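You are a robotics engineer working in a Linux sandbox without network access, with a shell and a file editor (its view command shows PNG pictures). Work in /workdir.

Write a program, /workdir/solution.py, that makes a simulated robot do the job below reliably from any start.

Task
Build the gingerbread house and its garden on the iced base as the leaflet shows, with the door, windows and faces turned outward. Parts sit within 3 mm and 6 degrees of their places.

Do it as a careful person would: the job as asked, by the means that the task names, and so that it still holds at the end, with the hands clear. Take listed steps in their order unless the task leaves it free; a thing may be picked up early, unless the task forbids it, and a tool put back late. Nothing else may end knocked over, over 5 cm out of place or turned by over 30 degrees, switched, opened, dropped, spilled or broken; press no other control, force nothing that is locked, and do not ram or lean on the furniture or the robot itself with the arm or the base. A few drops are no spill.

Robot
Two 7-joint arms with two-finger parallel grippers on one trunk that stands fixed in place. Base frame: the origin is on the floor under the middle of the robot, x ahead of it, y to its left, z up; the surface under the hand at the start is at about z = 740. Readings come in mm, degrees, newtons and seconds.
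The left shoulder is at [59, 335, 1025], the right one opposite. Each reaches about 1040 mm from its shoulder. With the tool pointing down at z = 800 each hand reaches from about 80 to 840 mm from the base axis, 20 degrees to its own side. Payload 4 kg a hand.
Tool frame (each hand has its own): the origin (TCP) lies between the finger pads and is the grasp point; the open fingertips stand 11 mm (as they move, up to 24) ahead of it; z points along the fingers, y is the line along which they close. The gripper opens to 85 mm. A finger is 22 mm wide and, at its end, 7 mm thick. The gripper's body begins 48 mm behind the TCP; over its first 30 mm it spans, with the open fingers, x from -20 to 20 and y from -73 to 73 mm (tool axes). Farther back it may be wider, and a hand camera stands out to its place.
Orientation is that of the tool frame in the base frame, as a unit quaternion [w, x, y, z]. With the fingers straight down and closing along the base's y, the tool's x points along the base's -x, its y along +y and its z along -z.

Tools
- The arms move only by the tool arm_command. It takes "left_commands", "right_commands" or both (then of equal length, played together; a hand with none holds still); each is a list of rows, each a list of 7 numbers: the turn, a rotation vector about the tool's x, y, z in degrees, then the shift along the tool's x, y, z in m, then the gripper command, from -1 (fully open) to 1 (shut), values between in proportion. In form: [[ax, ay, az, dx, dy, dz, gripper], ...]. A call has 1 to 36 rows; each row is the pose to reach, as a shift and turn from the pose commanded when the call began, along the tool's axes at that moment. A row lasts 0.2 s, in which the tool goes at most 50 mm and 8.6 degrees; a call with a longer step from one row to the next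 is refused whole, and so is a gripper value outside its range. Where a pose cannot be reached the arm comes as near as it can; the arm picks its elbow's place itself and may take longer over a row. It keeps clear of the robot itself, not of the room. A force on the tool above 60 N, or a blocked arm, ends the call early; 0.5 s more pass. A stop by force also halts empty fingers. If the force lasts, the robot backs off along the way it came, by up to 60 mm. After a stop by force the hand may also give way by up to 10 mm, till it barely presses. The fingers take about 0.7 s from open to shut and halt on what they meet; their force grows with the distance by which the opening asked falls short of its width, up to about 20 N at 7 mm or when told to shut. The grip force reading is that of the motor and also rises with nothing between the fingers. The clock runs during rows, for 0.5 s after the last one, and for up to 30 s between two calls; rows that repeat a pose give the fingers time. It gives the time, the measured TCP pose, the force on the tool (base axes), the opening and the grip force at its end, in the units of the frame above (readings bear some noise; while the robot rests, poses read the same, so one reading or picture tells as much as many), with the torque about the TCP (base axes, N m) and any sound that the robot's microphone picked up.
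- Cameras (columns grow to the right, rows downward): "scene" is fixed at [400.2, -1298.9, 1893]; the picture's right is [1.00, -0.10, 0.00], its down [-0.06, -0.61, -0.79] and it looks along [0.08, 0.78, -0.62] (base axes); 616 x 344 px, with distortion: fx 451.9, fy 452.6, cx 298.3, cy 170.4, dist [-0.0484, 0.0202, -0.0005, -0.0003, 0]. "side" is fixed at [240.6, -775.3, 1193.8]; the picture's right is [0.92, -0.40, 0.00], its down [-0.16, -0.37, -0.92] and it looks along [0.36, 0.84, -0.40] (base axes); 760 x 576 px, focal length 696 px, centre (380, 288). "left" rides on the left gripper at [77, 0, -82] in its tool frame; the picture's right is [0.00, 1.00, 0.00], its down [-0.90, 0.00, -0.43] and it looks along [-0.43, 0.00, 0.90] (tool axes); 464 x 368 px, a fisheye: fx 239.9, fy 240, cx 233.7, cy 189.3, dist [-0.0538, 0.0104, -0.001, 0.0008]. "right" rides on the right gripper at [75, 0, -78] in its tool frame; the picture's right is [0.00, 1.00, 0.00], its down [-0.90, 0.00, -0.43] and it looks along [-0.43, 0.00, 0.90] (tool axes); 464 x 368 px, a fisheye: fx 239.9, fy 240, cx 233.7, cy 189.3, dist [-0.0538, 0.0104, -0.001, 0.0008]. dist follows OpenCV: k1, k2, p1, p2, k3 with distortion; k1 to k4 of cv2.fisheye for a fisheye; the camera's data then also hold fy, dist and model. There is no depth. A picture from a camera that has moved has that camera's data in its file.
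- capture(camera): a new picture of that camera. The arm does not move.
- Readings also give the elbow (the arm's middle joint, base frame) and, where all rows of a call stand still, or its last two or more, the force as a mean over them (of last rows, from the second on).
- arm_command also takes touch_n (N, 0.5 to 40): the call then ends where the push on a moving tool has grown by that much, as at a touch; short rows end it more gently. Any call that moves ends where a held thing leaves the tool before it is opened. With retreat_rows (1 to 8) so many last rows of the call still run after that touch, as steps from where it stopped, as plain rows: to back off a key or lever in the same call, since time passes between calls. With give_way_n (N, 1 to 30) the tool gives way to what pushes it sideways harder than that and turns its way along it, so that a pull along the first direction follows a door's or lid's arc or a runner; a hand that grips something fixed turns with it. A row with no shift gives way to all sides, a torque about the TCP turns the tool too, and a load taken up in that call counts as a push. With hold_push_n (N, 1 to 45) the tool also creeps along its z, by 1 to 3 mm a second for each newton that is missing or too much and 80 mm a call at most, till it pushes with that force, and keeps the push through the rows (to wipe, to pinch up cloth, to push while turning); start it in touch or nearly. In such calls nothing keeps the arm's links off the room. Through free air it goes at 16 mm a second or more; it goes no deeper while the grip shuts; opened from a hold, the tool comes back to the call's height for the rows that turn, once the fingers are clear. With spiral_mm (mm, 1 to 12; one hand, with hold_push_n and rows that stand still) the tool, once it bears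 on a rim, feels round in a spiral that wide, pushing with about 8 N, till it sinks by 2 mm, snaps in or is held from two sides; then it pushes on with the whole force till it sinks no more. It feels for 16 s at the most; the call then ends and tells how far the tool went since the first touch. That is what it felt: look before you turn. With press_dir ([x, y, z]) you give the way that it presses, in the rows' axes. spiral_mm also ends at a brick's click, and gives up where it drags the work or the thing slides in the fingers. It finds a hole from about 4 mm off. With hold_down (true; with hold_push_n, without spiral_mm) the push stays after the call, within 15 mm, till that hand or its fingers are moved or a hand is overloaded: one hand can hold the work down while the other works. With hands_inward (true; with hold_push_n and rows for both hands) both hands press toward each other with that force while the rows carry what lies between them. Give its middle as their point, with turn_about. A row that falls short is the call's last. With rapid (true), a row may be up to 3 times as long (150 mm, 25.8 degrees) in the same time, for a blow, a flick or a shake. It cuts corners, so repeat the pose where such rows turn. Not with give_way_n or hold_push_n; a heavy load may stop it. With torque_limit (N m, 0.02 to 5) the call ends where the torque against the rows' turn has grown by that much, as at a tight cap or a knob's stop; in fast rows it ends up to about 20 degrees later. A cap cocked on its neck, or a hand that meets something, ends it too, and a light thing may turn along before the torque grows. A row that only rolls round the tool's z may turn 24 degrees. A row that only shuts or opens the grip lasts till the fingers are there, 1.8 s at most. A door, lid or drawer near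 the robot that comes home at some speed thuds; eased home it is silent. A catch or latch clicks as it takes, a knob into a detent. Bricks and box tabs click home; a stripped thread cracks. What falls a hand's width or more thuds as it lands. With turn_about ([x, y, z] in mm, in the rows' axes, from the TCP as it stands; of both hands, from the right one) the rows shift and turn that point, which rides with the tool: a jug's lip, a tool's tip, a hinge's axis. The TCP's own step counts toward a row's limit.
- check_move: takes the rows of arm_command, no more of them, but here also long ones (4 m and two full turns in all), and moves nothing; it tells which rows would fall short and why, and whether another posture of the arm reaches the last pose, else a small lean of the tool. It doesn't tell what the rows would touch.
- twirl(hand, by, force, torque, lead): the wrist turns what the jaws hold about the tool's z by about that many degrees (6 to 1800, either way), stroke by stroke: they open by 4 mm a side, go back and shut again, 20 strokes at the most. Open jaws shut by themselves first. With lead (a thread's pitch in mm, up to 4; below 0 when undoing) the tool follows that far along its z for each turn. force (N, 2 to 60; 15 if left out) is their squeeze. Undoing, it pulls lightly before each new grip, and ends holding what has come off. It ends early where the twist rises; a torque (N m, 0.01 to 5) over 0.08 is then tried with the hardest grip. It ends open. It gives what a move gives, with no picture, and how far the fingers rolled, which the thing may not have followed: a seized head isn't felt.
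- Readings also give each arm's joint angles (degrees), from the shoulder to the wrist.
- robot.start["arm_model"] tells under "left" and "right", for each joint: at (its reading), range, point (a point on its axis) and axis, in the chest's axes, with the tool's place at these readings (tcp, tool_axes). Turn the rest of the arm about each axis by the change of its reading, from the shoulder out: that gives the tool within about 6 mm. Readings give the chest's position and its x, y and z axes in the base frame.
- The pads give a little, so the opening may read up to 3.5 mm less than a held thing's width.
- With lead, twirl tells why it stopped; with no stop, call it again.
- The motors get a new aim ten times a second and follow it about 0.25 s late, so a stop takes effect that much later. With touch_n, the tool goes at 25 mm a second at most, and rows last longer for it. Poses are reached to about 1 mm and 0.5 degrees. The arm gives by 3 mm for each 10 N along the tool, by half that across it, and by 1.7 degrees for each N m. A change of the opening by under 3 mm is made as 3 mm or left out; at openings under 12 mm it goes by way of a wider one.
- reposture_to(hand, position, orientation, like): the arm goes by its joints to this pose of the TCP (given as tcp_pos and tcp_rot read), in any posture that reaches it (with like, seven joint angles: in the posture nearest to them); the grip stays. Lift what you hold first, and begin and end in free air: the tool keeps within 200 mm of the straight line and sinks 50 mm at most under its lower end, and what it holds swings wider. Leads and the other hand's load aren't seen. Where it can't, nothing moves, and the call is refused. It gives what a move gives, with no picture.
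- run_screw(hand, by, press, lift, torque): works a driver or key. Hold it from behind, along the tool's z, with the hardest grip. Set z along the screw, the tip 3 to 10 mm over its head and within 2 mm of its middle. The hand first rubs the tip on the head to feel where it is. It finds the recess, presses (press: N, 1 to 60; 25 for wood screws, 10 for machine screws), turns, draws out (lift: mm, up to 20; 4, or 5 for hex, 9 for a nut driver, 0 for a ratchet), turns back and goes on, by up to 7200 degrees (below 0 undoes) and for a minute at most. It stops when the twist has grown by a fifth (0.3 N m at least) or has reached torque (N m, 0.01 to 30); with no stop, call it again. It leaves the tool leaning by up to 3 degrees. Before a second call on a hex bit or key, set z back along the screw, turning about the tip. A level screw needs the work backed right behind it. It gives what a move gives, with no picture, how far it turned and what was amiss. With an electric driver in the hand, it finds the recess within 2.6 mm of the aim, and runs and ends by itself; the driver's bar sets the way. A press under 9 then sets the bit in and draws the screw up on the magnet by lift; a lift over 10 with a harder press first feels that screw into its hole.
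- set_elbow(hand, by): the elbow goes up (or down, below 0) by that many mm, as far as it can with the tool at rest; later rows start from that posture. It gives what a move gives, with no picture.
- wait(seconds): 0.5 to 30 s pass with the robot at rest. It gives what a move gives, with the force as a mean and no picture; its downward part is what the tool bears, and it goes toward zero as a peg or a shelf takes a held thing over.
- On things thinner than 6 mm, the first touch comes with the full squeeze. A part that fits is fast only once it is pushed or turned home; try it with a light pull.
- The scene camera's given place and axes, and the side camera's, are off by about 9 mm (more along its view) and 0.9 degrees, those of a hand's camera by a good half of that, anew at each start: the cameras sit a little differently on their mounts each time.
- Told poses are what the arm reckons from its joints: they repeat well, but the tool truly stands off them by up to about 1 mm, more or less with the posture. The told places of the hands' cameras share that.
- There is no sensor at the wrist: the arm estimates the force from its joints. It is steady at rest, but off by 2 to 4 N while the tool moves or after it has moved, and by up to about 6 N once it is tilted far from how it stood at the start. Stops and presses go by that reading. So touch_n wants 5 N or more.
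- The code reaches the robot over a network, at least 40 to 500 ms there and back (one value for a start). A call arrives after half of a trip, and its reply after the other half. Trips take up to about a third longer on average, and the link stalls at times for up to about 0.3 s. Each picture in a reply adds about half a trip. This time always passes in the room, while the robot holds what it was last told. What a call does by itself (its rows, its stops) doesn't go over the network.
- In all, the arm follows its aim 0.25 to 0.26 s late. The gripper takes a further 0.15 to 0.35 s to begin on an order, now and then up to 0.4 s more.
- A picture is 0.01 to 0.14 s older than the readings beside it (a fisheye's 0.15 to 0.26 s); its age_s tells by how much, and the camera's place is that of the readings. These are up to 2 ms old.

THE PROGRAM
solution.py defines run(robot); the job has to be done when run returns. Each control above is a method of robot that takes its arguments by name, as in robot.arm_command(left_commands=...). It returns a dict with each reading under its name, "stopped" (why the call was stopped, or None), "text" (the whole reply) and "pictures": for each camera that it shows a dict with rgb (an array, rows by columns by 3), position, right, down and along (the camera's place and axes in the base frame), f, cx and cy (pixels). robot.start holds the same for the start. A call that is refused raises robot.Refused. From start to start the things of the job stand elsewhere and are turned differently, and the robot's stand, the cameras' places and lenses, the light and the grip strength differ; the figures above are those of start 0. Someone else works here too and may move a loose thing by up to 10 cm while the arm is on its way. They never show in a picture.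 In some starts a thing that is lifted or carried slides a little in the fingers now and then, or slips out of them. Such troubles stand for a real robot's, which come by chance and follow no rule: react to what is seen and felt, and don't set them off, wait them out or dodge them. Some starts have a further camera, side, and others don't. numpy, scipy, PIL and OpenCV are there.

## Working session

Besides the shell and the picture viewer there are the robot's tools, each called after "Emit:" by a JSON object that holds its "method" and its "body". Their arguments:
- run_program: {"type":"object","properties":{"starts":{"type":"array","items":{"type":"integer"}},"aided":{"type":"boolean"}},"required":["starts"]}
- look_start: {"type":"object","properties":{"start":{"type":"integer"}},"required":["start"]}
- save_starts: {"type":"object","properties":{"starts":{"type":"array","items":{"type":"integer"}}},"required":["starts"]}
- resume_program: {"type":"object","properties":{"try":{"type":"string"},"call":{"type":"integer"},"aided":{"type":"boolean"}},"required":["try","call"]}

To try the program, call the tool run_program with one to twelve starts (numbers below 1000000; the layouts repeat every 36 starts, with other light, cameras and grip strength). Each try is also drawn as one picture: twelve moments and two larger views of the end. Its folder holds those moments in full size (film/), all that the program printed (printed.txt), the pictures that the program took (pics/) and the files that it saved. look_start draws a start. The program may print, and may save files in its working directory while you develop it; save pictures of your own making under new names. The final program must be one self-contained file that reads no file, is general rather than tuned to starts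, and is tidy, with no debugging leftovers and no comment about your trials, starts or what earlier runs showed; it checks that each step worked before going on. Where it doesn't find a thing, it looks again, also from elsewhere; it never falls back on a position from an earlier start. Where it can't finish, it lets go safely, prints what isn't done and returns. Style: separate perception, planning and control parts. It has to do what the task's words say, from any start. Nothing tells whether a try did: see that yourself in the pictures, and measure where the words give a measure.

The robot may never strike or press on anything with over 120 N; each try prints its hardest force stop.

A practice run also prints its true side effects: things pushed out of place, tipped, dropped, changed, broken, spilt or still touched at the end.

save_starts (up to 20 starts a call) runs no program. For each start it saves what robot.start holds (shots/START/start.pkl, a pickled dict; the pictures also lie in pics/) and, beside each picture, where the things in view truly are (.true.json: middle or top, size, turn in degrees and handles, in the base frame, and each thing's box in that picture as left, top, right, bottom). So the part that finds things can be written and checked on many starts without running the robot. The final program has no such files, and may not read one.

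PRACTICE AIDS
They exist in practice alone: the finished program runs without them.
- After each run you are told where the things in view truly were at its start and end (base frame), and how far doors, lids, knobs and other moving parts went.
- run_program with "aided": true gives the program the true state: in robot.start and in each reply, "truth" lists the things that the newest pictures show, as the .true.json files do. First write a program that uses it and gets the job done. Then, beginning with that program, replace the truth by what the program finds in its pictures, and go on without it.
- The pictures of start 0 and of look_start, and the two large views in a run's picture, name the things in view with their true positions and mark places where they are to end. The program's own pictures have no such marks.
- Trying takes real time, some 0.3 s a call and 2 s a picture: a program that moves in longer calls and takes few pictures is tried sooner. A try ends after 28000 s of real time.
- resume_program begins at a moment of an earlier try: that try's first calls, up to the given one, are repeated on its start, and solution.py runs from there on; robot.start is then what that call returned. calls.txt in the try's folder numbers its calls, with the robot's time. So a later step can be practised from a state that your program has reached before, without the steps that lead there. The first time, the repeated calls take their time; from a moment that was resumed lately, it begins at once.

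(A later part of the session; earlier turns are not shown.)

```bash
cd /workdir; head -c 29500 src/3_perception.py
```

```text
# =====================================================================================
# Perception
# =====================================================================================

WORK_AREA = ((200.0, 960.0), (-660.0, 660.0))

# How far a thing may be from where it is thought to be, along and about its axes
FLAT = (6, 6, 0.02, 0.01, 0.01, 1.5)
STEADY = (0.9, 0.9, 0.01, 0.01, 0.01, 0.15)
IN_RACK = (0.2, 0.1, 0.1, 4, 0.1, 0.1)
IN_SLOT = (0.7, 0.7, 0.2, 4, 0.2, 0.6)
IN_HOLE = (0.5, 0.5, 0.2, 2.5, 2.5, 2)
IN_HAND = (4, 1.5, 4, 0.5, 4, 0.5)
SIDEWAYS = (0.01, 2, 0.01, 0.4, 0.01, 0.3)
UPWARD = (0.3, 0.3, 8, 0.1, 0.1, 0.1)
LET_GO = (2, 2, 2, 3, 2, 2)

# A picture tells little about how far off a round rod is
ROD_IN_HAND = {CANE: (4, 1, 0.3, 0.01, 0.01, 2), STICK: (0.01, 1, 0.3, 0.01, 1, 0.5)}
ROD_LET_GO = {CANE: (0.5, 0.5, 0.2, 2.5, 2.5, 6), STICK: (0.01, 2, 0.1, 0.01, 0.1, 2)}

# How a cookie may slide between the fingers: when it is carried, and when it misses its slot
SLIPS = list(itertools.product(np.arange(-8, 8.1, 0.5), [0], (-8, -4, 0, 2)))
RISES = [(0, 0, z) for z in range(13)]

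# How things look from above: size, colours, colours beside them, headings to try, further turns that look alike
FOOTPRINTS = {BASE: (BASE_SIZE, WHITE, GREY | TAN, range(0, 180, 5), (0, 180)),
              RACK: (RACK_SIZE, TAN, PALE, range(0, 180, 5), (0, 90, 180, 270)),
              ROOF: (ROOF_SIZE, BROWN | RED, GREY, range(0, 180, 5), (0, 180)),
              LEAFLET: (LEAFLET_FOOT, WHITE, GREY, range(-120, -55, 5), (0,))}
BOARD_HEIGHTS = {BASE: BASE_SIZE[2], RACK: RACK_SIZE[2], ROOF: ROOF_SIZE[2]}


def in_work_area(point):
    return all(low < value < high for value, (low, high) in zip(point, WORK_AREA))


def classify(rgb, table_colour):
    """The colour class of every pixel, judged against the colour of the table."""
    level = np.log((rgb + 3) / (table_colour + 3))
    warm, yellow, light = level[..., 0] - level[..., 1], level[..., 1] - level[..., 2], level[..., 1]
    rules = [((warm < -0.18) & (yellow > 0.1), GREEN),
             ((warm > 0.13) & (yellow < 0.4 * warm) & (level[..., 0] > -1.0), RED),
             ((warm > 0.37) | ((warm > 0.27) & (light < -0.9)), BROWN),
             (light < -0.85, DARK),
             ((warm > 0.13) & (yellow > 0.2), TAN),
             (light > 0.22, WHITE)]
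    return np.select(*zip(*rules), GREY).astype(np.uint8)


class Calibration:
    """How one arm's joints and its camera stand off from what the robot tells."""

    SIGMA = np.r_[5.0, 5.0, 9.0, [0.6] * 3, [0.1] * 7]

    def __init__(self, arm_model, chest):
        self.model, self.chest = arm_model, chest
        self.values = np.zeros(13)
        self.table_colour = None

    def joint_axes(self, angles):
        """A point on each joint's axis and its direction, in the base frame."""
        pose, points, axes = self.chest, [], []
        for point, axis, at, angle in zip(self.model["point"], self.model["axis"], self.model["at"], angles):
            points.append(apply(pose, point))
            axes.append(pose[:3, :3] @ unit(axis))
            pose = turned(pose, axes[-1] * (angle - at), points[-1])
        return np.array(points), np.array(axes)

    def bend(self, joints):
        """The motion that takes a told pose of the hand to the true one."""
        points, axes = joints
        turns = self.values[6:, None] * axes
        return from_step(np.r_[np.cross(points, np.radians(turns)).sum(0), turns.sum(0)])


class View:
    """One picture of a hand's camera, with the solids of the hands that may stand in it."""

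    def __init__(self, picture, calibration, angles, hands):
        self.calibration, self.joints = calibration, calibration.joint_axes(angles)
        axes = Rotation.from_matrix(np.array([picture[k] for k in ("right", "down", "along")]).T)
        self.told = make_pose(axes.as_matrix(), picture["position"])
        self.focal = np.array([picture["f"], picture.get("fy", picture["f"])])
        self.centre = np.array([picture["cx"], picture["cy"]])
        self.distortion = np.array(picture["dist"][:4], float)
        self.rgb, self.hands = np.asarray(picture["rgb"], np.float32), hands
        self.update()
        if calibration.table_colour is None:
            calibration.table_colour = self.table_colour()
        self.labels = classify(cv2.GaussianBlur(self.rgb, (3, 3), 0.6), calibration.table_colour)

    def update(self):
        """Takes up the arm's newest calibration."""
        self.pose = self.calibration.bend(self.joints) @ self.told @ from_step(self.calibration.values[:6])
        self.eye = self.pose[:3, 3]

    def project(self, points):
        local = (points - self.eye) @ self.pose[:3, :3]
        radius = np.hypot(local[..., 0], local[..., 1]) + 1e-9
        angle = np.arctan2(radius, local[..., 2])
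        bent = angle * np.polyval(np.r_[self.distortion[::-1], 1], angle ** 2)
        return local[..., :2] * (bent / radius)[..., None] * self.focal + self.centre

    def rays(self, pixels):
        flat = (pixels - self.centre) / self.focal
        bent = angle = norm(flat, axis=-1, keepdims=True) + 1e-9
        for _ in range(6):
            angle = bent / np.polyval(np.r_[self.distortion[::-1], 1], angle ** 2)
        return np.concatenate([flat / bent * np.sin(angle), np.cos(angle)], -1) @ self.pose[:3, :3].T

    def at_height(self, pixels, z):
        rays = self.rays(pixels)
        return self.eye + rays * ((z - self.eye[2]) / rays[..., 2])[..., None]

    def shows(self, pixels, margin=5):
        size = np.array(self.rgb.shape[1::-1])
        inside = (pixels > margin).all(-1) & (pixels < size - 1 - margin).all(-1)
        return inside & (norm(pixels - self.centre, axis=-1) < self.focal[0] * 0.98 - margin)

    def sample(self, image, pixels, mode=cv2.INTER_NEAREST):
        pixels = np.clip(pixels, -1e3, 1e4).astype(np.float32)
        return cv2.remap(image, pixels[..., 0], pixels[..., 1], mode)

    def labels_at(self, points):
        """The colour class in which a grid of points appears; 0 outside the picture."""
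        pixels = self.project(points)
        return self.sample(self.labels, pixels) * self.shows(pixels)

    def table_colour(self):
        """The usual colour of what has the commonest tint, without the dark fingers and the white icing."""
        pixels = self.project(plan_grid(((280, 700), (-450, 450)), 8, TABLE_Z))
        colours = self.sample(self.rgb, pixels)[self.shows(pixels)]
        colours = colours[colours[:, 1] > 0.55 * np.median(colours[:, 1])]
        tints = np.log((colours + 3) / (colours[:, 1:2] + 3))
        colours = colours[norm(tints - np.median(tints, axis=0), axis=1) < 0.1]
        return np.median(colours[colours[:, 1] <= np.percentile(colours[:, 1], 70)], axis=0)

    def first_hits(self, things, rays):
        return first_hits(solids_of(things) + self.hands, self.eye, rays)

    def visible(self, features, things):
        """Those of the features that this picture should show clearly."""
        point, tangent, _, first, second = features.vectors.transpose(1, 0, 2)
        sight = unit(self.eye - point)
        facing = np.where(features.codes[:, 0] == OUTLINE, dot(first, sight) * dot(second, sight) < 0, dot(first, sight) > 0.3)
        keep = facing & (np.abs(dot(tangent, sight)) < 0.97) & self.shows(self.project(point))
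        features, sight = features[keep], sight[keep]
        point, tangent, outward, first, _ = features.vectors.transpose(1, 0, 2)
        outline = features.codes[:, 0] == OUTLINE
        across = unit(np.cross(tangent, sight))
        across *= np.sign(dot(across, outward))[:, None]
        features.vectors[outline, 2] = across[outline]
        pixel_size = norm(self.eye - point, axis=1, keepdims=True) / self.focal[0]
        probes = point + np.where(outline[:, None], 2.5 * pixel_size * across, 0.5 * first)
        entry, behind = self.first_hits(things, probes - self.eye)
        return features[(entry > 0.998) & ~(outline & (np.where(behind, behind, GREY) & ~features.codes[:, 2] > 0))]

    def match(self, features, radius):
        """Looks across each feature for its change of colour.

        Gives which were found, how many pixels off, and how that offset grows with a shift and a
        turn (about the origin of the base frame) of the feature.
        """
        point, tangent, outward = features.vectors.transpose(1, 0, 2)[:3]
        pixel = self.project(point)
        slopes = np.stack([self.project(point + 0.1 * axis) - pixel for axis in np.eye(3)], -1) / 0.1
        normal = unit(np.einsum("nij,nj->ni", slopes, tangent))[:, ::-1] * [1, -1]
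        normal *= np.sign(dot(normal, np.einsum("nij,nj->ni", slopes, outward)))[:, None]
        gradient = np.einsum("ni,nij->nj", normal, slopes)
        offsets = np.arange(-radius - 5, radius + 5.1, 0.5)
        line = pixel[:, None] + normal[:, None] * offsets[:, None]
        colours, labels = self.sample(self.rgb, line, cv2.INTER_LINEAR), self.sample(self.labels, line)
        near = np.exp(-(offsets[10:-10] / radius) ** 2)
        found, offset = find_edges(colours, labels, features.codes, near)
        lines = features.codes[:, 0] == LINE
        found[lines], offset[lines] = find_lines(colours[lines], labels[lines], features.codes[lines], near)
        return found, offset / 2 + offsets[0], np.c_[gradient, np.radians(np.cross(point, gradient))]


def window(profiles, shift):
    """The searched part of profiles that have ten spare samples at each end, moved by some samples."""
    return profiles[:, 10 + shift:profiles.shape[1] - 10 + shift]


def around(profiles, best, reach):
    return profiles[np.arange(len(best))[:, None], best[:, None] + np.arange(-reach, reach + 1)]


def find_edges(colours, labels, codes, weight):
    """In each profile, the step from the inside colours to the outside colours, to a fraction of a sample."""
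    inside, outside = labels & codes[:, 1:2] > 0, labels & codes[:, 2:3] > 0
    fits = (sum(window(inside, -k) * 1 for k in range(2, 7)) >= 2) & (sum(window(outside, k) * 1 for k in range(2, 7)) >= 3)
    strength = fits * norm(window(colours, 2) - window(colours, -2), axis=2) * weight
    best = strength.argmax(1) + 10
    part = around(colours, best, 5)
    start, step = part[:, :2].mean(1), part[:, -2:].mean(1) - part[:, :2].mean(1)
    share = np.clip(dot(part - start[:, None], step[:, None]) / (dot(step, step)[:, None] + 1), 0, 1)
    return (strength.max(1) > 4) & (norm(step, axis=1) > 15), best + 5.5 - share.sum(1)


def find_lines(colours, labels, codes, weight):
    """In each profile, the middle of a light line on the outside colours."""
    blue, outside = colours[..., 2], labels & codes[:, 2:3] > 0
    fits = np.all([sum(window(outside, s * k) * 1 for k in range(5, 11)) >= 2 for s in (-1, 1)], axis=0)
    strength = fits * (window(blue, 0) - np.maximum(window(blue, -8), window(blue, 8))) * weight
    best = strength.argmax(1) + 10
    part = around(blue, best, 8)
    part = np.maximum(part - (part.max(1) + part.min(1))[:, None] / 2, 0) + 1e-6
    return strength.max(1) > 10, best + part @ np.arange(-8, 9) / part.sum(1)


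def plan_grid(area, spacing, z):
    x, y = np.meshgrid(*(np.arange(a, b, spacing) for a, b in area), indexing="ij")
    return np.stack([x, y, np.full(x.shape, z)], -1).astype(float)


def twist_map(pose):
    """Turns a step in the axes of a pose into a shift and a turn about the base frame's origin."""
    rotation, result = pose[:3, :3], np.zeros((6, 6))
    result[:3, :3] = result[3:, 3:] = rotation
    result[:3, 3:] = np.radians(np.cross(pose[:3, 3], rotation.T).T)
    return result


def solve_robustly(rows, offsets, sigma, so_far, scale):
    """The step that best explains the offsets, outliers aside, for unknowns with a known spread."""
    rows, known = rows * sigma, so_far / np.maximum(sigma, 1e-9)
    step, weight = np.zeros(len(sigma)), np.ones(len(offsets))
    for width in (4 * scale, 2 * scale, scale, scale):
        weight = 1.5 / (1 + ((offsets - rows @ step) / width) ** 2)
        step = np.linalg.solve((rows.T * weight) @ rows + np.eye(len(sigma)), (rows.T * weight) @ offsets - known)
    return step * sigma


class Fit:
    """The motion that brings a model onto a picture, and the share of its features that then agree."""

    def __init__(self, change=np.eye(4), step=np.zeros(6), hits=0, count=0):
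        self.change, self.step, self.hits, self.count = change, step, hits, count
        self.score = hits / max(count, 20)


class Scene:
    """What is known of the things on the table."""

    def __init__(self):
        self.things = {}

    def __getitem__(self, name):
        return self.things[name]

    def __iter__(self):
        return iter(self.things.values())

    def add(self, thing):
        self.things[thing.name] = thing
        return thing

    def copy(self):
        scene = Scene()
        for thing in self:
            scene.add(Thing(thing.name, thing.model, thing.pose)).put(thing.pose, scene.things.get(getattr(thing.parent, "name", None)))
        return scene

    def family(self, thing):
        return [thing] + [other for other in self if other.parent is thing]

    def cloud(self, without=()):
        return np.vstack([np.zeros((0, 3))] + [apply(t.pose, t.model.cloud) for t in self if t not in without])

    def fit(self, views, thing, sigma, radii, about=None, start=np.eye(4), members=None):
        """Fits a thing with all that stands on it, without changing it.

        sigma is the expected error along and about the axes of the pose 'about'; radii are the
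        search widths in pixels; start is a motion to try first.
        """
        local, sigma = thing.local, np.array(sigma, float)
        about = start @ (thing.pose if about is None else about)
        members = members or self.family(thing)
        things = list(dict.fromkeys(list(self) + members))
        total, change, seen = np.zeros(6), start, None
        for k, radius in enumerate(list(radii) + [2]):
            if seen is None or k == len(radii) - 1:
                thing.correct(change)
                features = sum((t.model.features.moved(t.pose) for t in members), Features())
                seen = [(view, view.visible(features, things).moved(inverse(change))) for view in views]
                seen = [(view, chosen) for view, chosen in seen if len(chosen)]
                thing.local = local
                if not seen:
                    return Fit()
            found, offsets, rows = map(np.concatenate, zip(*(v.match(f.moved(change), radius) for v, f in seen)))
            if k == len(radii):
                return Fit(change, total, int((found & (np.abs(offsets) < 1.2)).sum()), len(found))
            total += solve_robustly(rows[found] @ twist_map(about), offsets[found], sigma, total, max(0.6, radius / 5))
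            change = about @ from_step(total) @ inverse(about) @ start


def calibrate(views, scene, level):
    """Finds the errors of the arms and their cameras, and the base's pose, from pictures of its slots."""
    base = scene["base"]
    owners = list(dict.fromkeys(view.calibration for view in views))
    sigma = np.concatenate([[20.0, 20.0, 0.02, 0.01, 0.01, 5.0] if level else [20.0] * 3 + [5.0] * 3]
                           + [Calibration.SIGMA] * len(owners))
    origin = frame(*base.pose[:2, 3], TABLE_Z + BASE_SIZE[2], rz=heading(base.pose)) if level else base.pose
    total = np.zeros(6)
    # Each picture is matched on its own first, so that large errors cannot mislead the common fit.
    guides = [scene.fit([view], base, (8, 8, 8, 1, 1, 2), (12, 6, 3)).change @ base.pose for view in views]
    for radius in (3, 3, 2, 2):
        base.put(origin @ from_step(total), None)
        all_rows, all_offsets, counts = [], [], []
        for view, guide in zip(views, guides or [base.pose] * len(views)):
            seen = view.visible(SLOTS.features.moved(guide), list(scene)[1:])
            found, offsets, rows = view.match(seen, radius) if len(seen) else (np.zeros(0, bool), np.zeros(0), np.zeros((0, 6)))
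            rows, offsets = rows[found], offsets[found]
            offsets = offsets + rows @ to_step(guide @ inverse(base.pose))
            points, axes = view.joints
            column = 6 + 13 * owners.index(view.calibration)
            full = np.zeros((len(rows), len(sigma)))
            full[:, :6] = rows @ twist_map(origin)
            full[:, column:column + 6] = -rows @ twist_map(view.pose)
            full[:, column + 6:column + 13] = -rows @ np.c_[np.radians(np.cross(points, axes)), axes].T
            all_rows.append(full), all_offsets.append(offsets), counts.append(len(seen))
        so_far = np.concatenate([total] + [owner.values for owner in owners])
        step = solve_robustly(np.vstack(all_rows), np.concatenate(all_offsets), sigma, so_far, 5.0 if guides else 0.6)
        total, guides = total + step[:6], None
        for k, owner in enumerate(owners):
            owner.values = owner.values + step[6 + 13 * k:19 + 13 * k]
        for view in views:
            view.update()
    base.put(origin @ from_step(total), None)
    return [float((np.abs(offsets) < 0.8).sum()) / max(count, 20) for offsets, count in zip(all_offsets, counts)]


def find_rectangles(view, size, wanted, unwanted, angles):
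    """Poses of the likeliest level rectangles of a colour."""
    spacing = 4.0
    grid = plan_grid(WORK_AREA, spacing, TABLE_Z + size[2])
    labels = view.labels_at(grid)
    evidence = (labels & wanted > 0).astype(np.float32) - (labels & unwanted > 0)
    half = int(math.hypot(*size[:2]) / 2 / spacing) + 6
    x, y = np.mgrid[-half:half + 1, -half:half + 1] * spacing
    scores = []
    for angle in angles:
        c, s = direction(angle)[:2]
        beyond = np.maximum(np.abs(c * x + s * y) - size[0] / 2, np.abs(c * y - s * x) - size[1] / 2)
        inside, ring = beyond < 0, (beyond >= 0) & (beyond < 18)
        kernel = (inside / inside.sum() - 0.6 * ring / ring.sum()).astype(np.float32)
        scores.append(cv2.filter2D(evidence, -1, kernel, borderType=cv2.BORDER_CONSTANT))
    best, turn, poses = np.max(scores, axis=0), np.argmax(scores, axis=0), []
    while len(poses) < 8 and best.max() > 0.45:
        cell = np.unravel_index(best.argmax(), best.shape)
        poses.append(frame(*grid[cell], rz=angles[turn[cell]]))
        best[norm(grid - grid[cell], axis=2) < max(min(size[:2]) * 0.9, 80)] = 0
    return poses


def supports(scene, model):
    """The boards on which a thing may have come to lie."""
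    models = {ROOF: (BASE, RACK), STICK: (BASE, RACK, ROOF)}.get(model, ())
    return [thing for thing in scene if thing.model in models and thing.parent is None]


def ground(boards, points):
    """The height above the table of what lies under each point."""
    heights = np.zeros(len(points))
    for board in boards:
        over = (np.abs(apply(inverse(level(board.pose)), points)) < board.model.bounds[1] - 2)[:, :2].all(1)
        heights = np.maximum(heights, over * BOARD_HEIGHTS[board.model])
    return heights


def resting_poses(scene, model, pose):
    """How a thing may lie there: level on the table, on a board or across its edge."""
    flat, planes = on_table(model, pose), {(0.0, 0.0, 0.0)}
    underside = plan_grid(model.bounds.T[:2] + (0, 1), 4.0, 1.0).reshape(-1, 3)
    heights = ground(supports(scene, model), apply(flat, underside))
    for x, y in circle(0, 0, 8, 4) * int(heights.any()):
        planes.add(tuple(linprog((x, y, 1), -underside, -heights, bounds=(None, None)).x.round(3)))
    return [flat @ frame(z=z, rx=math.degrees(b), ry=-math.degrees(a)) for a, b, z in planes]


def best_fit(fits):
    return max(fits, key=lambda fit: fit.hits / (fit.count + 100), default=Fit())


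def locate(scene, views, thing):
    """Searches the pictures for a thing on the table, and moves it there. Tells whether it was found."""
    *footprint, turns = FOOTPRINTS[thing.model]
    others = scene.cloud(without=scene.family(thing) + supports(scene, thing.model))
    sigma = {BASE: (15, 15, 6, 3, 3, 5), LEAFLET: (15, 15, 0.1, 0.1, 0.1, 3)}.get(thing.model, (15, 15, 4, 0.7, 0.7, 5))
    fits = []
    for view in views:
        for pose, turn in itertools.product(find_rectangles(view, *footprint), turns):
            if (norm(others - pose[:3, 3], axis=1) > 30).all():
                for start in resting_poses(scene, thing.model, pose @ frame(rz=turn)):
                    in_line = shifted(start, view.at_height(view.project(pose[:3, 3]), max(start[2, 3], pose[2, 3])) - pose[:3, 3])
                    in_line[2] = start[2]
                    fits.append(scene.fit([view], thing, sigma, (10, 5, 3, 2), start=in_line @ inverse(thing.pose)))
    best = best_fit(fits)
    if best.hits >= 40 and best.score > 0.5:
        thing.correct(best.change)
        return True
    return False


def confirm(scene, views, thing):
    """Refits a thing that lies on the table. Tells whether it is about where it was thought to be."""
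    members = [member for member in scene.family(thing) if member.model not in (CANE, STICK)]
    fit = best_fit(scene.fit(views, thing, FLAT, (10, 5, 3, 2), None, start @ inverse(thing.pose), members)
                   for start in resting_poses(scene, thing.model, thing.pose))
    if fit.score > 0.5:
        thing.correct(fit.change)
    return fit.score > 0.5


def register(scene, view):
    """Refits the base, which may have slid, to one picture, and so takes up the arm's error there. False if it is gone."""
    base = scene["base"]
    tight, loose = (scene.fit([view], base, sigma, radii, members=[base])
                    for sigma, radii in ((STEADY, (4, 2, 2)), (FLAT, (12, 6, 3, 2))))
    fit = loose if loose.score > 0.5 and loose.hits > 1.3 * tight.hits + 15 else tight
    if fit.score > 0.3:
        base.correct(fit.change)
    return fit.score > 0.3 or fit.count < 40


def measure(scene, view, part, sigma, about=None, starts=(np.eye(4),), least=0.4):
    """Refits a part, from the best of some motions to try first. Tells whether it was seen."""
    fit = best_fit(scene.fit([view], part, sigma, (12, 6, 3, 2), about, start) for start in starts)
    if fit.score > least:
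        part.correct(fit.change)
    if part.model is STICK:
        part.put(align_stick(view, part.pose), part.parent)
    return fit.score > least


def measure_in_hand(scene, view, part, tool):
    """Refits a held part, also one that has swung about the line along which the fingers close."""
    pads = tool @ frame(z=12)
    if part.model in ROD_IN_HAND:
        measure(scene, view, part, ROD_IN_HAND[part.model], pads, least=0.25)
    elif not measure(scene, view, part, IN_HAND, pads):
        measure(scene, view, part, IN_HAND, pads, [pads @ frame(ry=swing) @ inverse(pads) for swing in range(-24, 25, 8)])


def measure_rise(scene, view, part):
    """Refits a held part that may have been pushed up between the fingers. Tells whether it was seen."""
    return measure(scene, view, part, UPWARD, None, [frame(*part.pose[:3, 2] * rise) for rise in (0, 6, 12)], 0.25)


def measure_edge_on(scene, view, part, tool, slides):
    """Finds how a cookie has slid in its plane between the fingers, from where its brown ends in the picture."""
    fan = view.eye + np.array([(-math.sin(angle), 0, math.cos(angle)) for angle in np.arange(-0.3, 1.3, 0.002)]) @ tool[:3, :3].T * 140
    flat = apply(inverse(part.pose), fan) * (1, 0, 1)
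    rays = apply(part.pose, np.r_[flat - (0, 1, 0), flat + (0, 1, 0)]) - view.eye
    labels, own = view.labels_at(view.eye + rays[None])[0], BROWN | GREEN
    behind, colours = first_hits(solids_of(thing for thing in scene if thing is not part), view.eye, rays)
    evidence = ((labels & own > 0) & (colours & own == 0)) * 1.0 - (labels & PALE > 0)
    evidence = np.maximum(evidence, np.roll(evidence, -2))      # a blurred edge looks pale a little too early

    def worth(slide):
        covered = first_hits(solids_of([part]), view.eye - part.pose[:3, :3] @ slide, rays)[0] < behind
        return evidence[covered].sum() - np.abs(slide) @ (2.0, 0, 1.5)

    part.put(part.pose @ frame(*max(slides, key=worth)), part.parent)


def measure_stem(scene, view, cane):
    """Finds how a held cane has turned about its hook, from its pink and from how it covers the dark holes in the base."""
    base = scene["base"].pose
    pixels = view.project(apply(cane.pose, (0, 0, -TAB_DEPTH))).round() + np.mgrid[-22:23, -22:23].reshape(2, -1).T
    ground = apply(inverse(base), view.at_height(pixels, base[2, 3]))
    over_hole = np.min([norm(ground - (x, CANE_Y, 0), axis=1) for x in CANE_X], axis=0) < 4.8
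    red, green, _ = view.sample(view.rgb, pixels[None])[0].T
    dark, rays = view.sample(view.labels, pixels[None])[0] & (BROWN | DARK | TAN) > 0, view.rays(pixels)
    pink = (red - green) / (red + green + 1)
    evidence = np.where(over_hole, 1 - 2.0 * dark, np.clip(8 * ~dark * (pink - np.median(pink[~dark])) - 0.15, -0.15, 0.3))

    def pose(turn):
        return cane.pose @ frame(*HOOK, *turn) @ inverse(frame(*HOOK))

    def worth(turn):
        return evidence[np.isfinite(CANE.solids[0].entry(pose(turn), view.eye, rays))].sum() - 0.5 * norm(turn)

    best = np.zeros(2)
    for step in (1.5, 0.3):
        best = max(best + step * np.mgrid[-5:6, -5:6].reshape(2, -1).T, key=worth)
    cane.put(pose(best), cane.parent)


def red_streaks(scene, view):
    """For each straight red streak that no known thing explains: its length and the pixels at its two ends."""
    red = cv2.morphologyEx(np.uint8(view.labels == RED), cv2.MORPH_CLOSE, np.ones((3, 3)))
    count, blobs = cv2.connectedComponents(red)
    things = [thing for thing in scene if thing.model not in (BASE, RACK, STICK)]
    for k in range(1, count):
        pixels = np.argwhere(blobs == k)[:, ::-1].astype(float)
        pixels = pixels[view.shows(pixels) & (view.rays(pixels)[:, 2] < -0.4)]
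        if len(pixels) >= 20 and np.isfinite(view.first_hits(things, view.rays(pixels))[0]).mean() < 0.4:
            points = view.at_height(pixels, TABLE_Z + 10)
            middle = points.mean(0)
            axes = np.linalg.svd(points - middle, full_matrices=False)[2]
            along, across = axes[:2] @ (points - middle).T
            if across.std() < min(8.0, np.ptp(along) / 5) and in_work_area(middle):
                yield np.ptp(along), view.project(middle + np.outer([along.min(), along.max()], axes[0]))


def resting_heights(scene, ends):
    """The heights of a stick's ends as it lies on the table, on boards or across their edges."""
    shares = np.linspace((1, 0), (0, 1), 51)
    return TABLE_Z + STICK_RADIUS + linprog((1, 1), -shares, -ground(supports(scene, STICK), shares @ ends)).x


def align_stick(view, pose):
    """The stick's pose, moved along itself to where its stripes end. An end that is seen askew counts for less."""
    shifts, half, eye = np.arange(-30, 30, 0.25), STICK_LENGTH / 2, apply(inverse(pose), view.eye)
    side, worth = unit(np.cross(eye, (1, 0, 0))), -20 * np.abs(shifts)
    for end, across in itertools.product((-1, 1), range(-6, 7)):
        slope = abs(eye[0] - end * half) / norm(eye[1:])
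        rim = half + slope * math.sqrt(max(STICK_RADIUS ** 2 - across ** 2, 0))
        along = shifts[:, None] + end * (rim + np.array([-2, -1, 1, 2]))
        pixels = view.project(apply(pose, along[..., None] * (1, 0, 0) + side * across))
        red, green, blue = view.sample(view.rgb, pixels, cv2.INTER_LINEAR).transpose(2, 0, 1)
        stripes = np.maximum(red - green - 2 * np.abs(green - blue), 0) + red / 4 * (abs(across) < 3)
        worth += stripes @ (1, 1, -1, -1) * view.shows(pixels).all(1) / (1 + slope ** 2) ** 2
    return pose @ frame(shifts[worth.argmax()])


def stick_axis(pose, share=1.0, count=15):
    return apply(pose, np.outer(np.linspace(-share, share, count), (STICK_LENGTH / 2, 0, 0)))


def lies_on_stick(base):
    return slant(base.pose) > 0.8


def hidden_sticks(bases):
    """Where the stick may lie under the base, as points along it, and how well each place explains the poses that the base has had.

    A base that rests on the table and on the stick is tilted so that its middle is as low as it can be.
    """
    half = np.array(BASE_SIZE[:2]) / 2 - 2
    middles = apply(level(bases[-1]), plan_grid(((-220, 221), (-180, 181)), 12, 0)).reshape(-1, 1, 1, 3)
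    sticks = (middles + [stick_axis(frame(rz=turn)) for turn in range(0, 180, 12)]).reshape(-1, 15, 3)
    weights = np.ones(len(sticks))
    for pose in bases[::-1]:
        points = apply(inverse(level(pose)), sticks)[..., :2]
        lifts = np.where((np.abs(points) < half).all(-1), 2 * STICK_RADIUS, -99)
        slope = -(inverse(level(pose)) @ pose)[:2, 2]
        heights = [np.maximum((lifts - points @ tried).max(1), np.abs(tried) @ half)
                   for tried in slope + np.array(circle(0, 0, 0.008, 8) + circle(0, 0, 0.025, 8) + [(0, 0)])]
        weights *= np.exp(-((heights[-1] - np.min(heights, axis=0)) / 0.5) ** 2) + 0.01 * (pose is not bases[-1])
        sticks, weights = sticks[weights > weights.max() / 300], weights[weights > weights.max() / 300]
    return sticks, weights / weights.sum()


def find_trapped_stick(scene, views):
    """The pose of the stick from the longest streak that comes out from under the base, or None."""
    def outside(point):
        return margin(BASE, scene["base"].pose, point[None])

    found = []
    for view in views:
        for length, pixels in red_streaks(scene, view)
```

```bash
cd /workdir; tail -c +29501 src/3_perception.py; cat dev/rv.py; python -m dev.t93
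```

```text
:
            inner, outer = sorted(view.at_height(pixels, TABLE_Z + STICK_RADIUS), key=outside)
            if 45 < length < 1.1 * STICK_LENGTH and outside(inner) < 25 and outside(outer) > 5:
                found.append((length, along_line(outer, outer - inner) @ frame(-STICK_LENGTH / 2)))
    return max(found, key=lambda entry: entry[0], default=(0, None))[1]


def find_stick(scene, views):
    """The pose of the stick from the nearest picture that shows all of it lying, or None."""
    found, things = [], [thing for thing in scene if thing.model not in (BASE, RACK, STICK)]
    for view in views:
        for length, pixels in red_streaks(scene, view):
            if 0.62 < length / STICK_LENGTH < 1.25:
                ends = view.at_height(pixels, TABLE_Z + 13)
                for _ in range(3):
                    ends = view.at_height(view.project(ends), resting_heights(scene, ends))
                    pose = align_stick(view, along_line(ends.mean(0), ends[1] - ends[0]))
                    ends = stick_axis(pose, count=2)
                whole, middle = stick_axis(pose, 1.06), stick_axis(pose, 0.85)
                hits = np.r_[view.first_hits([], whole - view.eye)[0], view.first_hits(things, middle - view.eye)[0]]
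                if view.shows(view.project(whole)).all() and (hits > 1).all():
                    found.append((norm(view.eye - pose[:3, 3]), pose))
    return min(found, key=lambda entry: entry[0], default=(0, None))[1]


"""replay helpers: load views pickled by the hook"""
from dev.tp import *
import glob, os
class _R:
    def __init__(s,start): s.start=start
def builder(st):
    b=Builder(_R(st['readings']))
    for n,(l,p) in st['things'].items():
        if n in b.scene.things:
            b.scene[n].local=l; b.scene[n].parent=b.arms.get(p) or b.scene.things.get(p)
    for s,(v,c,aim,asked,load) in st['arms'].items():
        a=b.arms[s]; a.calibration.values=v; a.calibration.table_colour=c; a.aim=aim; a.asked=asked; a.load=b.scene.things.get(load)
    b.filled=dict(st['filled'])
    return b
def load(path,state=None):
    pic,side,st,tr=pickle.load(open(path,'rb'))
    if state is not None:
        st=dict(st); 
        st['arms']={s:(state['arms'][s][0],state['arms'][s][1])+st['arms'][s][2:] for s in st['arms']}
    b=builder(st); a=b.arms[side]
    v=View(pic,a.calibration,a.read('joint angles'),solids_of([a.hand])[:9]+solids_of([a.other.hand])); v.tag=os.path.basename(path)[:4]; v.side=side
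    return b,v,tr
def endviews(run):
    st=pickle.load(open(run+'/end.pkl','rb')); b=builder(st); vs=[]
    for p in sorted(glob.glob(run+'/v*.pkl')):
        pic,side,s,tr=pickle.load(open(p,'rb')); a=b.arms[side]; a.readings.update(s['readings'])
        v=View(pic,a.calibration,a.read('joint angles'),solids_of([a.hand])[:9]+solids_of([a.other.hand])); v.tag=os.path.basename(p)[:4]; v.side=side; vs.append(v)
    return b,vs
[10. -0. 69.  0. -0. 90.] 0.0 0.45 [(0.2, 'gingerbread man'), (14.2, 'peppermint stick')]
[10.  2. 67. -9.  9. 90.] 0.0 0.32 [(0.0, 'gingerbread man'), (0.0, 'peppermint stick')]
[10. -2. 67.  9. -9. 90.] 0.0 0.71 [(0.2, 'gingerbread man'), (20.0, 'door gable')]
[ 10.   5.  65. -19.  19.  89.] 2.0 0.62 [(0.0, 'first roof'), (0.0, 'gingerbread man')]
[ 10.  -5.  65.  19.  19. -89.] 2.0 0.97 [(0.0, 'gingerbread man'), (20.0, 'door gable')]
[ 10.  -5.  65.  19. -19.  89.] 0.0 0.97 [(0.0, 'gingerbread man'), (20.0, 'door gable')]
[ 10.   7.  63. -27.  27.  87.] 2.0 0.79 [(0.0, 'door gable'), (0.0, 'first roof')]
[10. -6. 69.  0. -0. 90.] 0.0 0.47 [(0.2, 'gingerbread man'), (15.8, 'peppermint stick')]
[10. -4. 67. -9.  9. 90.] 0.0 0.31 [(0.2, 'gingerbread man'), (3.4, 'peppermint stick')]
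[10. -8. 67.  9. -9. 90.] 0.0 0.74 [(0.2, 'gingerbread man'), (20.0, 'door gable')]
[ 10.  -1.  65. -19.  19.  89.] 0.0 0.62 [(0.0, 'door gable'), (0.0, 'first roof')]
[ 10. -11.  65.  19.  19. -89.] 2.0 0.99 [(0.4, 'gingerbread man'), (20.0, 'door gable')]
[ 10. -11.  65.  19. -19.  89.] 0.0 1.00 [(0.4, 'gingerbread man'), (20.0, 'door gable')]
[ 10.   1.  63. -27.  27.  87.] 2.0 0.79 [(0.0, 'door gable'), (0.0, 'first roof')]
[10.  6. 69.  0. -0. 90.] 0.0 0.42 [(0.2, 'gingerbread man'), (8.2, 'peppermint stick')]
[10.  8. 67. -9.  9. 90.] 0.0 0.33 [(0.0, 'first roof'), (0.0, 'gingerbread man')]
[10.  4. 67.  9. -9. 90.] 0.0 0.68 [(0.0, 'gingerbread man'), (18.8, 'first roof')]
[ 10.  11.  65. -19.  19.  89.] 2.0 0.63 [(0.0, 'first roof'), (0.0, 'gingerbread man')]
[ 10.   1.  65.  19.  19. -89.] 2.0 0.94 [(0.0, 'gingerbread man'), (17.5, 'first roof')]
[ 10.   1.  65.  19. -19.  89.] 0.0 0.94 [(0.0, 'gingerbread man'), (18.9, 'first roof')]
[ 10.  13.  63. -27.  27.  87.] 2.0 0.79 [(0.0, 'door gable'), (0.0, 'first roof')]

[10. -0. 69.  0. -0. 90.] 0.0 0.45 [(0.6, 'gingerbread man'), (15.0, 'first roof')]
[10.  2. 67. -9.  9. 90.] 0.0 0.32 [(0.0, 'first roof'), (0.0, 'gingerbread man')]
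[10. -2. 67.  9. -9. 90.] 0.0 0.71 [(0.0, 'gingerbread man'), (20.0, 'door gable')]
[ 10.   5.  65. -19.  19.  89.] 2.0 0.62 [(0.0, 'first roof'), (0.0, 'gingerbread man')]
[ 10.  -5.  65.  19.  19. -89.] 2.0 0.97 [(0.0, 'gingerbread man'), (20.0, 'door gable')]
[ 10.  -5.  65.  19. -19.  89.] 0.0 0.97 [(0.0, 'gingerbread man'), (20.0, 'door gable')]
[ 10.   7.  63. -27.  27.  87.] 2.0 0.79 [(0.0, 'door gable'), (0.0, 'first roof')]
[10. -6. 69.  0. -0. 90.] 0.0 0.47 [(0.6, 'gingerbread man'), (15.8, 'peppermint stick')]
[10. -4. 67. -9.  9. 90.] 0.0 0.31 [(0.6, 'gingerbread man'), (2.7, 'peppermint stick')]
[10. -8. 67.  9. -9. 90.] 0.0 0.74 [(0.6, 'gingerbread man'), (20.0, 'door gable')]
[ 10.  -1.  65. -19.  19.  89.] 0.0 0.62 [(0.0, 'door gable'), (0.0, 'first roof')]
[ 10. -11.  65.  19.  19. -89.] 2.0 0.99 [(0.6, 'gingerbread man'), (20.0, 'door gable')]
[ 10. -11.  65.  19. -19.  89.] 0.0 1.00 [(0.6, 'gingerbread man'), (20.0, 'door gable')]
[ 10.   1.  63. -27.  27.  87.] 2.0 0.79 [(0.0, 'door gable'), (0.0, 'first roof')]
[10.  6. 69.  0. -0. 90.] 0.0 0.42 [(0.6, 'gingerbread man'), (9.0, 'first roof')]
[10.  8. 67. -9.  9. 90.] 0.0 0.33 [(0.0, 'first roof'), (0.0, 'gingerbread man')]
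[10.  4. 67.  9. -9. 90.] 0.0 0.68 [(0.0, 'gingerbread man'), (18.8, 'first roof')]
[ 10.  11.  65. -19.  19.  89.] 2.0 0.63 [(0.0, 'first roof'), (0.0, 'gingerbread man')]
[ 10.   1.  65.  19.  19. -89.] 2.0 0.94 [(0.0, 'gingerbread man'), (18.2, 'first roof')]
[ 10.   1.  65.  19. -19.  89.] 0.0 0.94 [(0.0, 'gingerbread man'), (19.5, 'first roof')]
[ 10.  13.  63. -27.  27.  87.] 2.0 0.79 [(0.0, 'door gable'), (0.0, 'first roof')]
```

```bash
cd /workdir; cat dev/t89.py | head -30; python dev/t89.py 061; cat dev/sm.sh; cat dev/m_all.py; cat dev/build.py; sed -n 1,140p src/1_geometry.py | grep -n "^def \|^class \|\"\"\"" 
```

```text
"""cane yaw: corrections by vision against the final true error"""
import glob,re,sys
import numpy as np
num=lambda s:[float(x) for x in re.findall(r'-?\d+\.?\d*',s)]
for d in sorted(sum((glob.glob('runs/%s*'%r) for r in sys.argv[1:]),[])):
    acc=None
    for l in open(d+'/log.txt'):
        if l.startswith('PICK') and 'cane' in l:
            if acc is None or acc.get('done'): acc=dict(sight=[],hand=[],picks=0,tr=[]); 
            acc['picks']+=1; acc['hold']=num(l[l.index('hold'):l.index('cpu')]); acc['put']=0
        if acc is None or acc.get('done'): continue
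        if l.startswith('PUT'): acc['put']=1
        if l.strip().startswith('fit') and 'cane' in l:
            v=num(l[l.index('['):l.index(']')])
            (acc['hand'] if acc['put'] else acc['sight']).append(v[5])
        if 'stem' in l and 'dyaw' in l: acc['tr'].append(num(l[l.index('dyaw'):])[0])
        if 'DONE' in l and 'cane' in l and 'dyaw' in l:
            acc['done']=1; t=num(l[l.index('true'):])
            print(d[5:],acc['picks'],'tilt',round(acc['hold'][3]),round(acc['hold'][4]),'sight',acc['sight'],'hand',acc['hand'][:-1][:3],'in-hand err',acc['tr'][:1],'final',t)
061_start108 1 tilt 0 0 sight [0.92] hand [] in-hand err [0.1] final [2.07, 0.31, -1.2, 0.4, 5.0]
061_start112 1 tilt 0 0 sight [0.14] hand [] in-hand err [1.3] final [2.0, 0.04, -1.2, 1.4, 5.0]
061_start112 2 tilt 0 0 sight [0.07, 0.17] hand [] in-hand err [0.3] final [2.35, 0.01, -1.19, 0.3, 5.0]
061_start123 1 tilt 0 0 sight [1.78] hand [] in-hand err [-1.4] final [1.7, -0.12, -1.2, -1.5, 5.0]
061_start123 2 tilt 19 -19 sight [0.07, 0.38] hand [] in-hand err [-0.6] final [1.99, 0.96, -1.2, -0.4, 5.0]
061_start126 1 tilt 0 0 sight [-0.9] hand [] in-hand err [1.4] final [2.36, 0.08, -1.21, 1.7, 5.0]
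061_start126 2 tilt 0 0 sight [-0.04, 0.27] hand [] in-hand err [-1.6] final [2.27, 0.61, -1.2, -2.2, 5.0]
061_start127 1 tilt 0 0 sight [0.32] hand [] in-hand err [-0.0] final [2.31, -0.33, -1.21, 0.1, 5.0]
061_start127 1 tilt 0 0 sight [1.36] hand [] in-hand err [] final [2.59, 0.63, -1.21, 3.1, 5.0]
061_start127 2 tilt 27 -27 sight [-0.03, 1.03] hand [] in-hand err [-2.1] final [2.39, 2.39, -1.2, -2.9, 6.0]
061_start128 1 tilt 0 0 sight [-0.07] hand [] in-hand err [0.5] final [1.77, -0.4, -1.2, 1.1, 5.0]
061_start128 2 tilt 0 0 sight [-0.05, 1.14] hand [] in-hand err [-0.8] final [2.65, -1.05, -1.2, -0.9, 5.0]
#!/bin/bash
# summary of runs: sm.sh RUN [pattern]
for d in runs/$1*; do echo "== $d"; grep -E "${2:-DONE|SAY|END|Trouble|Setback|Error|!!}" $d/log.txt | sed -e 's/  */ /g' -e 's/\[ /[/g' -e 's/; the commanded.*//' -e 's/the force on the tool changed by as much as was asked/touch/' | cut -c1-${W:-140}; done
def main(robot):
    begin(robot).build()
import glob,sys
src=''.join(open(f).read() for f in sorted(glob.glob('/workdir/src/[0-9]*.py')))
open('/workdir/sol.py','w').write(src)
if len(sys.argv)>1:
    open('/workdir/solution.py','w').write(src+''.join('\n\n'+open(f).read() for f in sys.argv[1:] if f!='final'))
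1:"""Builds the gingerbread house and its garden on the iced base, as the leaflet shows.
5:"""
25:def unit(v):
30:def dot(a, b):
34:def make_pose(rotation, position):
40:def frame(x=0.0, y=0.0, z=0.0, rx=0.0, ry=0.0, rz=0.0):
41:    """A pose from turns about the fixed x, y and z axes, followed by a shift."""
48:def from_step(step):
49:    """A pose from six numbers: a shift and a rotation vector."""
53:def to_step(pose):
57:def apply(pose, points):
61:def shifted(pose, shift):
65:def turned(pose, rotation_vector, point):
66:    """The pose after a turn about an axis through a point, both in the outer frame."""
71:def spun(pose, angle):
75:def gap(a, b):
76:    """The distance and the angle between two poses."""
81:def even_steps(poses, shift, turn):
82:    """Poses along a path, its first left out, each at most a shift and a turn from the one before."""
89:def heading(pose):
93:def slant(pose):
97:def level(pose):
101:def direction(angle):
105:def along_line(point, line):
106:    """The pose at a point whose x runs along a line and whose y is level."""
111:def smooth(share):
116:def arc(x, y, radius, start, stop, count):
120:def circle(x, y, radius, count=16):
124:def rectangle(x, y, width, depth):
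128:def mirrored(half):
129:    """A whole outline from its right half, which runs from the bottom to the top."""
133:def spread(length, spacing):
134:    """Evenly spaced fractions of a length, clear of both ends."""
```

```bash
cd /workdir; python dev/t89.py 04 05 060 | awk '{print}' | sed -e 's/sight.*final//' | awk '{printf "%s\n",$0}' | cut -c1-90 | tail -50; grep -n -A40 "PICK rear cane\|PICK front cane" runs/061_start127/log.txt | tail -45 | cut -c1-210
```

```text
050_start44 1 tilt 0 0  [2.05, -0.62, -0.2, -1.5, 5.0]
050_start44 2 tilt 0 0  [2.71, -3.21, -0.2, -7.5, 5.0]
050_start61 1 tilt 0 0  [2.2, -0.14, -0.21, -0.8, 5.0]
050_start61 2 tilt 0 0  [2.2, -0.99, -0.2, -6.8, 5.0]
051_start76 1 tilt 0 0  [1.14, -1.08, -0.2, 0.3, 2.0]
051_start76 2 tilt 0 0  [2.3, 1.01, -0.2, 0.3, 5.0]
051_start78 2 tilt -9 -9  [1.85, -0.33, -0.21, 3.3, 5.0]
051_start78 2 tilt 0 0  [2.59, -0.05, -0.21, -1.7, 5.0]
051_start80 1 tilt 0 0  [2.18, 1.16, -0.2, 0.3, 5.0]
051_start80 2 tilt 19 -19  [2.28, -0.21, -0.2, 0.3, 5.0]
051_start83 1 tilt 0 0  [2.43, 0.88, -0.2, 2.4, 5.0]
051_start83 2 tilt 0 0  [2.08, -0.01, -0.2, -0.6, 5.0]
051_start98 1 tilt 0 0  [2.75, -0.71, -0.2, 0.1, 5.0]
051_start98 2 tilt 0 0  [1.94, 0.54, -0.2, -0.9, 5.0]
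056_start108 1 tilt 0 0  [2.38, 0.06, -0.2, 1.7, 5.0]
056_start108 2 tilt 0 0  [1.2, 0.53, -0.21, -0.3, 5.0]
056_start110 1 tilt 0 0  [1.79, -0.48, -0.21, 0.5, 5.0]
056_start110 2 tilt 0 0  [2.5, 0.1, -0.21, 0.5, 5.0]
056_start111 1 tilt 0 0  [2.89, -0.11, -0.21, 1.9, 5.0]
056_start111 2 tilt 0 0  [1.55, 1.17, -0.21, -0.1, 5.0]
056_start112 1 tilt 0 0  [2.06, 0.69, -0.21, 1.7, 5.0]
056_start112 2 tilt 9 -9  [2.34, 0.01, -0.2, 0.7, 5.0]
056_start113 1 tilt 0 0  [1.63, 1.25, -0.2, -0.1, 5.0]
056_start113 2 tilt 9 -9  [43.71, 7.99, 2.79, -0.1, 0.0]
056_start114 2 tilt -9 -9  [1.81, 0.68, -0.21, 4.4, 5.0]
056_start114 2 tilt 0 0  [2.6, -0.05, -0.2, 0.4, 5.0]
056_start115 1 tilt 0 0  [1.86, 1.05, -0.2, 5.2, 2.0]
056_start115 2 tilt 19 -19  [1.53, 0.4, -0.2, -0.8, 5.0]
056_start116 1 tilt 0 0  [2.22, -1.72, -0.21, -3.6, 5.0]
056_start116 2 tilt 0 0  [2.41, -0.21, -0.2, 0.4, 5.0]
056_start118 1 tilt -9 -9  [1.15, 0.28, -0.21, 3.4, 5.0]
056_start118 2 tilt 0 0  [3.71, -0.5, -0.21, -0.6, 5.0]
056_start119 1 tilt 0 0  [1.96, 0.26, -0.2, 0.7, 5.0]
056_start119 1 tilt 19 -19  [2.51, -0.02, -0.21, 1.7, 5.0]
059_start109 1 tilt 0 0  [2.08, 0.45, -1.2, -1.1, 5.0]
059_start109 2 tilt 0 0  [1.73, -0.26, -1.2, -0.1, 5.0]
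059_start117 1 tilt 0 0  [1.92, -0.36, -1.21, 0.7, 5.0]
059_start117 2 tilt 0 0  [2.11, 0.3, -1.21, -0.3, 5.0]
059_start121 1 tilt 0 0  [2.22, 1.31, -1.2, 0.1, 5.0]
059_start121 2 tilt 0 0  [1.88, -0.03, -1.2, 0.8, 5.0]
059_start122 1 tilt 0 0  [2.01, -0.37, -1.2, 0.6, 5.0]
059_start122 2 tilt 9 -9  [1.98, -0.6, -1.21, -1.4, 5.0]
059_start123 1 tilt 0 0  [2.99, -1.49, -1.2, -5.8, 5.0]
059_start123 2 tilt 0 0  [0.4, -0.96, -1.2, -6.8, 1.0]
059_start124 1 tilt 0 0  [1.62, -1.25, -1.2, -0.7, 5.0]
059_start124 2 tilt 0 0  [3.03, -0.0, -1.2, 1.3, 5.0]
059_start128 1 tilt 0 0  [1.77, 0.87, -1.2, 0.5, 5.0]
059_start128 2 tilt 0 0  [2.81, -0.1, -1.21, -0.5, 5.0]
059_start129 1 tilt 0 0  [2.12, -0.74, -1.2, -0.8, 5.0]
059_start129 2 tilt 0 0  [1.44, -1.19, -1.2, -0.8, 3.0]
484-  move 322 right [384.68 -29.93 930.93] err [ 0.67  0.68  1.52 -0.27  0.3   0.25] F [0.7, 1.5, 0.0] w 85.1 0.1 j [  39   28  -16   94   19   64 -128] tw 135 t 756.5 
485-  look v323 right t 756.5
486-    fit base 1 [ 0.21 -0.15 -0.    0.   -0.   -0.  ] 92/136
487-    measured True rear cane true ndy cane [ 0.34  0.51 -0.26] dyaw 3.5 tilt 5
488-  DONE left cane est err [ 0.14 -0.02 -0.01 -0.5   4.53 -0.43] true ndy cane [ 2.59  0.63 -1.21] dyaw 3.1 tilt 5
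489-SPIN front cane -90
490:PICK front cane right call 323 cost 0.0 lean 0 hold [ 10.2   0.   68.6  -0.   -0.  -90. ] cpu 206
491-  move 324 right [ 710.   -382.69  880.05] err [ 1.49 -0.67  0.12  0.38 -0.18  0.  ] F [-0.8, 0.7, -1.4] w 41.0 0.2 j [-18  60 -32  46  22  79  -7] tw 3 t 761.4 
492-  look v325 right t 761.4
493-    fit front cane 1 [-0.03  0.03 -0.05 -0.97  0.92 -0.03] 62/83
494-  move 326 right [ 711.44 -382.75  864.72] err [ 0.58 -0.09  0.01 -0.33  0.08 -0.19] F [0.5, 1.3, 1.2] w 41.0 0.0 j [-18  61 -32  46  22  79  -7] tw 3 t 762.7 
495-  move 327 right [ 711.06 -378.25  824.98] err [ 0.79  0.46  0.21 -0.34  0.08 -0.18] F [-1.4, 2.1, 0.4] w 41.0 0.1 j [-18  63 -31  49  22  74  -8] tw 3 t 765.9 
496-  grip 328 right 24.5 27.4 9.4
497-  move 329 right [ 693.26 -360.49  824.71] err [ 0.45 -0.43 -0.45  0.18 -0.24  0.43] F [0.1, 0.9, 0.0] w 27.4 9.3 j [ -8  52  -9  69   7  53 -95] tw 103 t 770.4 
498-  grip 330 right 35 35.7 0.0
499-  move 331 right [ 687.82 -361.65  874.85] err [-0.09 -0.7  -0.06  0.16 -0.01 -0.01] F [0.0, 0.4, -2.0] w 35.7 0.1 j [ -8  47  -9  67   6  59 -94] tw 102 t 773.5 
500:PICK front cane right call 331 cost 2.5 lean 0 hold [ 10.2  -12.66  62.62  27.41 -27.41  86.94] cpu 206
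501-  move 333 right [ 688.78 -349.05  874.4 ] err [ 0.34 -0.21 -0.18  0.2  -0.03 -0.13] F [-0.4, 0.6, 0.6] w 41.4 0.2 j [  4  58 -25  59  55  83  49] tw -50 t 779.7 
502-  look v334 right t 779.7
503-    fit front cane 1 [-0.11 -0.04 -0.09  2.44  1.55  1.03] 56/71
504-  move 335 right [ 687.71 -343.6   858.23] err [ 0.02 -0.23  0.42 -0.12  0.21 -0.07] F [-1.2, 0.7, -1.0] w 41.4 0.1 j [  5  59 -25  62  58  81  44] tw -45 t 781.1 
505-  move 336 right [ 693.31 -344.81  818.64] err [ 0.12 -0.26 -0.56 -0.04  0.28 -0.09] F [-0.7, 0.7, 1.4] w 41.4 0.1 j [  6  63 -24  62  59  78  42] tw -43 t 784.2 
506-  grip 337 right 24.5 27.4 8.7
507-  move 338 right [ 691.42 -344.41  833.83] err [ 0.38 -0.17  0.26 -0.03  0.2  -0.07] F [-1.2, 0.3, 0.5] w 27.4 8.7 j [  6  61 -24  62  58  79  43] tw -44 t 787.1 
508-  move 339 right [465.78 -53.71 838.91] err [ 0.45 -0.66  0.58 -0.06  0.02  0.12] F [-0.4, 1.4, -1.7] w 27.4 9.2 j [ -6  46 -31 101 -21  40 -74] tw 69 t 792.6 
509-PUT right cane call 339
510-  move 340 right [465.78 -53.71 838.91] err [-0.29 -0.78 -0.37 -0.11  0.03 -0.04] F [-0.5, 1.2, -1.0] w 27.4 8.9 j [ -6  46 -31 100 -21  40 -74] tw 69 t 793.6 
511-  look v341 right t 793.6
512-    fit base 1 [ 0.3   0.01 -0.    0.    0.   -0.05] 107/130
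513-    measured True front cane true ndy cane [0.49 2.36 0.12] dyaw -2.1 tilt 2
514-    stem [ 0.79 -0.26 -0.15 -0.3  -0.9  -0.  ] true ndy cane [0.13 2.48 0.13] dyaw -2.1 tilt 2
515-  move 342 right [463.93 -48.34 832.65] err [ 0.01 -0.48  0.3   0.2   0.32  0.18] F [0.8, 0.6, -1.1] w 27.4 8.7 j [ -5  46 -30 100 -22  40 -76] tw 70 t 796.0 
516-  move 343 right [462.84 -45.72 820.72] err [ 0.13 -0.41  0.08  0.14  0.22  0.13] F [-1.0, 0.3, -1.3] w 27.4 8.9 j [ -5  48 -30 101 -22  38 -75] tw 69 t 798.0 
517-  look v344 right t 798.0
518-    measured True front cane true ndy cane [-0.36  1.84 -0.35] dyaw -1.6 tilt 3
519-  grip 345 right 35 35.7 0.2
520-  move 346 right [463.13 -45.4  870.67] err [-0.01 -0.43 -0.65  0.03  0.01  0.08] F [-1.5, 1.8, -2.0] w 35.7 0.1 j [ -5  42 -30  99 -22  44 -78] tw 75 t 801.5 
521-  move 347 right [460.03 -15.57 891.53] err [-0.04 -0.11  0.14  0.09 -0.18 -0.27] F [0.2, 0.0, -0.7] w 85.1 0.0 j [ 34  41 -15  79  18  70 -85] tw 90 t 805.8 
522-  look v348 right t 805.8
523-    fit base 1 [-0.39  0.62 -0.   -0.    0.    0.02] 25/82
524-    measured True front cane true ndy cane [-0.28  0.47 -0.04] dyaw -4.3 tilt 6
525-  DONE right cane est err [ 0.18  0.16 -0.03 -3.16  5.37  1.49] true ndy cane [ 2.39  2.39 -1.2 ] dyaw -2.9 tilt 6
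526-  move 350 right [ 500. -210. 1160.] err [ 0.47  0.29  0.5  -0.16  0.26  0.24] F [0.6, 2.3, -0.9] w 85.1 0.1 j [-18  35 -74  59  35 107 129] tw -145 t 812.8 
527-  move 352 left [ 500.  210. 1160.] err [-0.07 -0.46 -1.07  0.15 -0.08  0.04] F [0.1, 0.6, 0.6] w 35.7 0.0 j [  1  22 -25  60   9 100 148] tw 145 t 819.4 
528-END sim 819.4 pics 85 cpu 210
```

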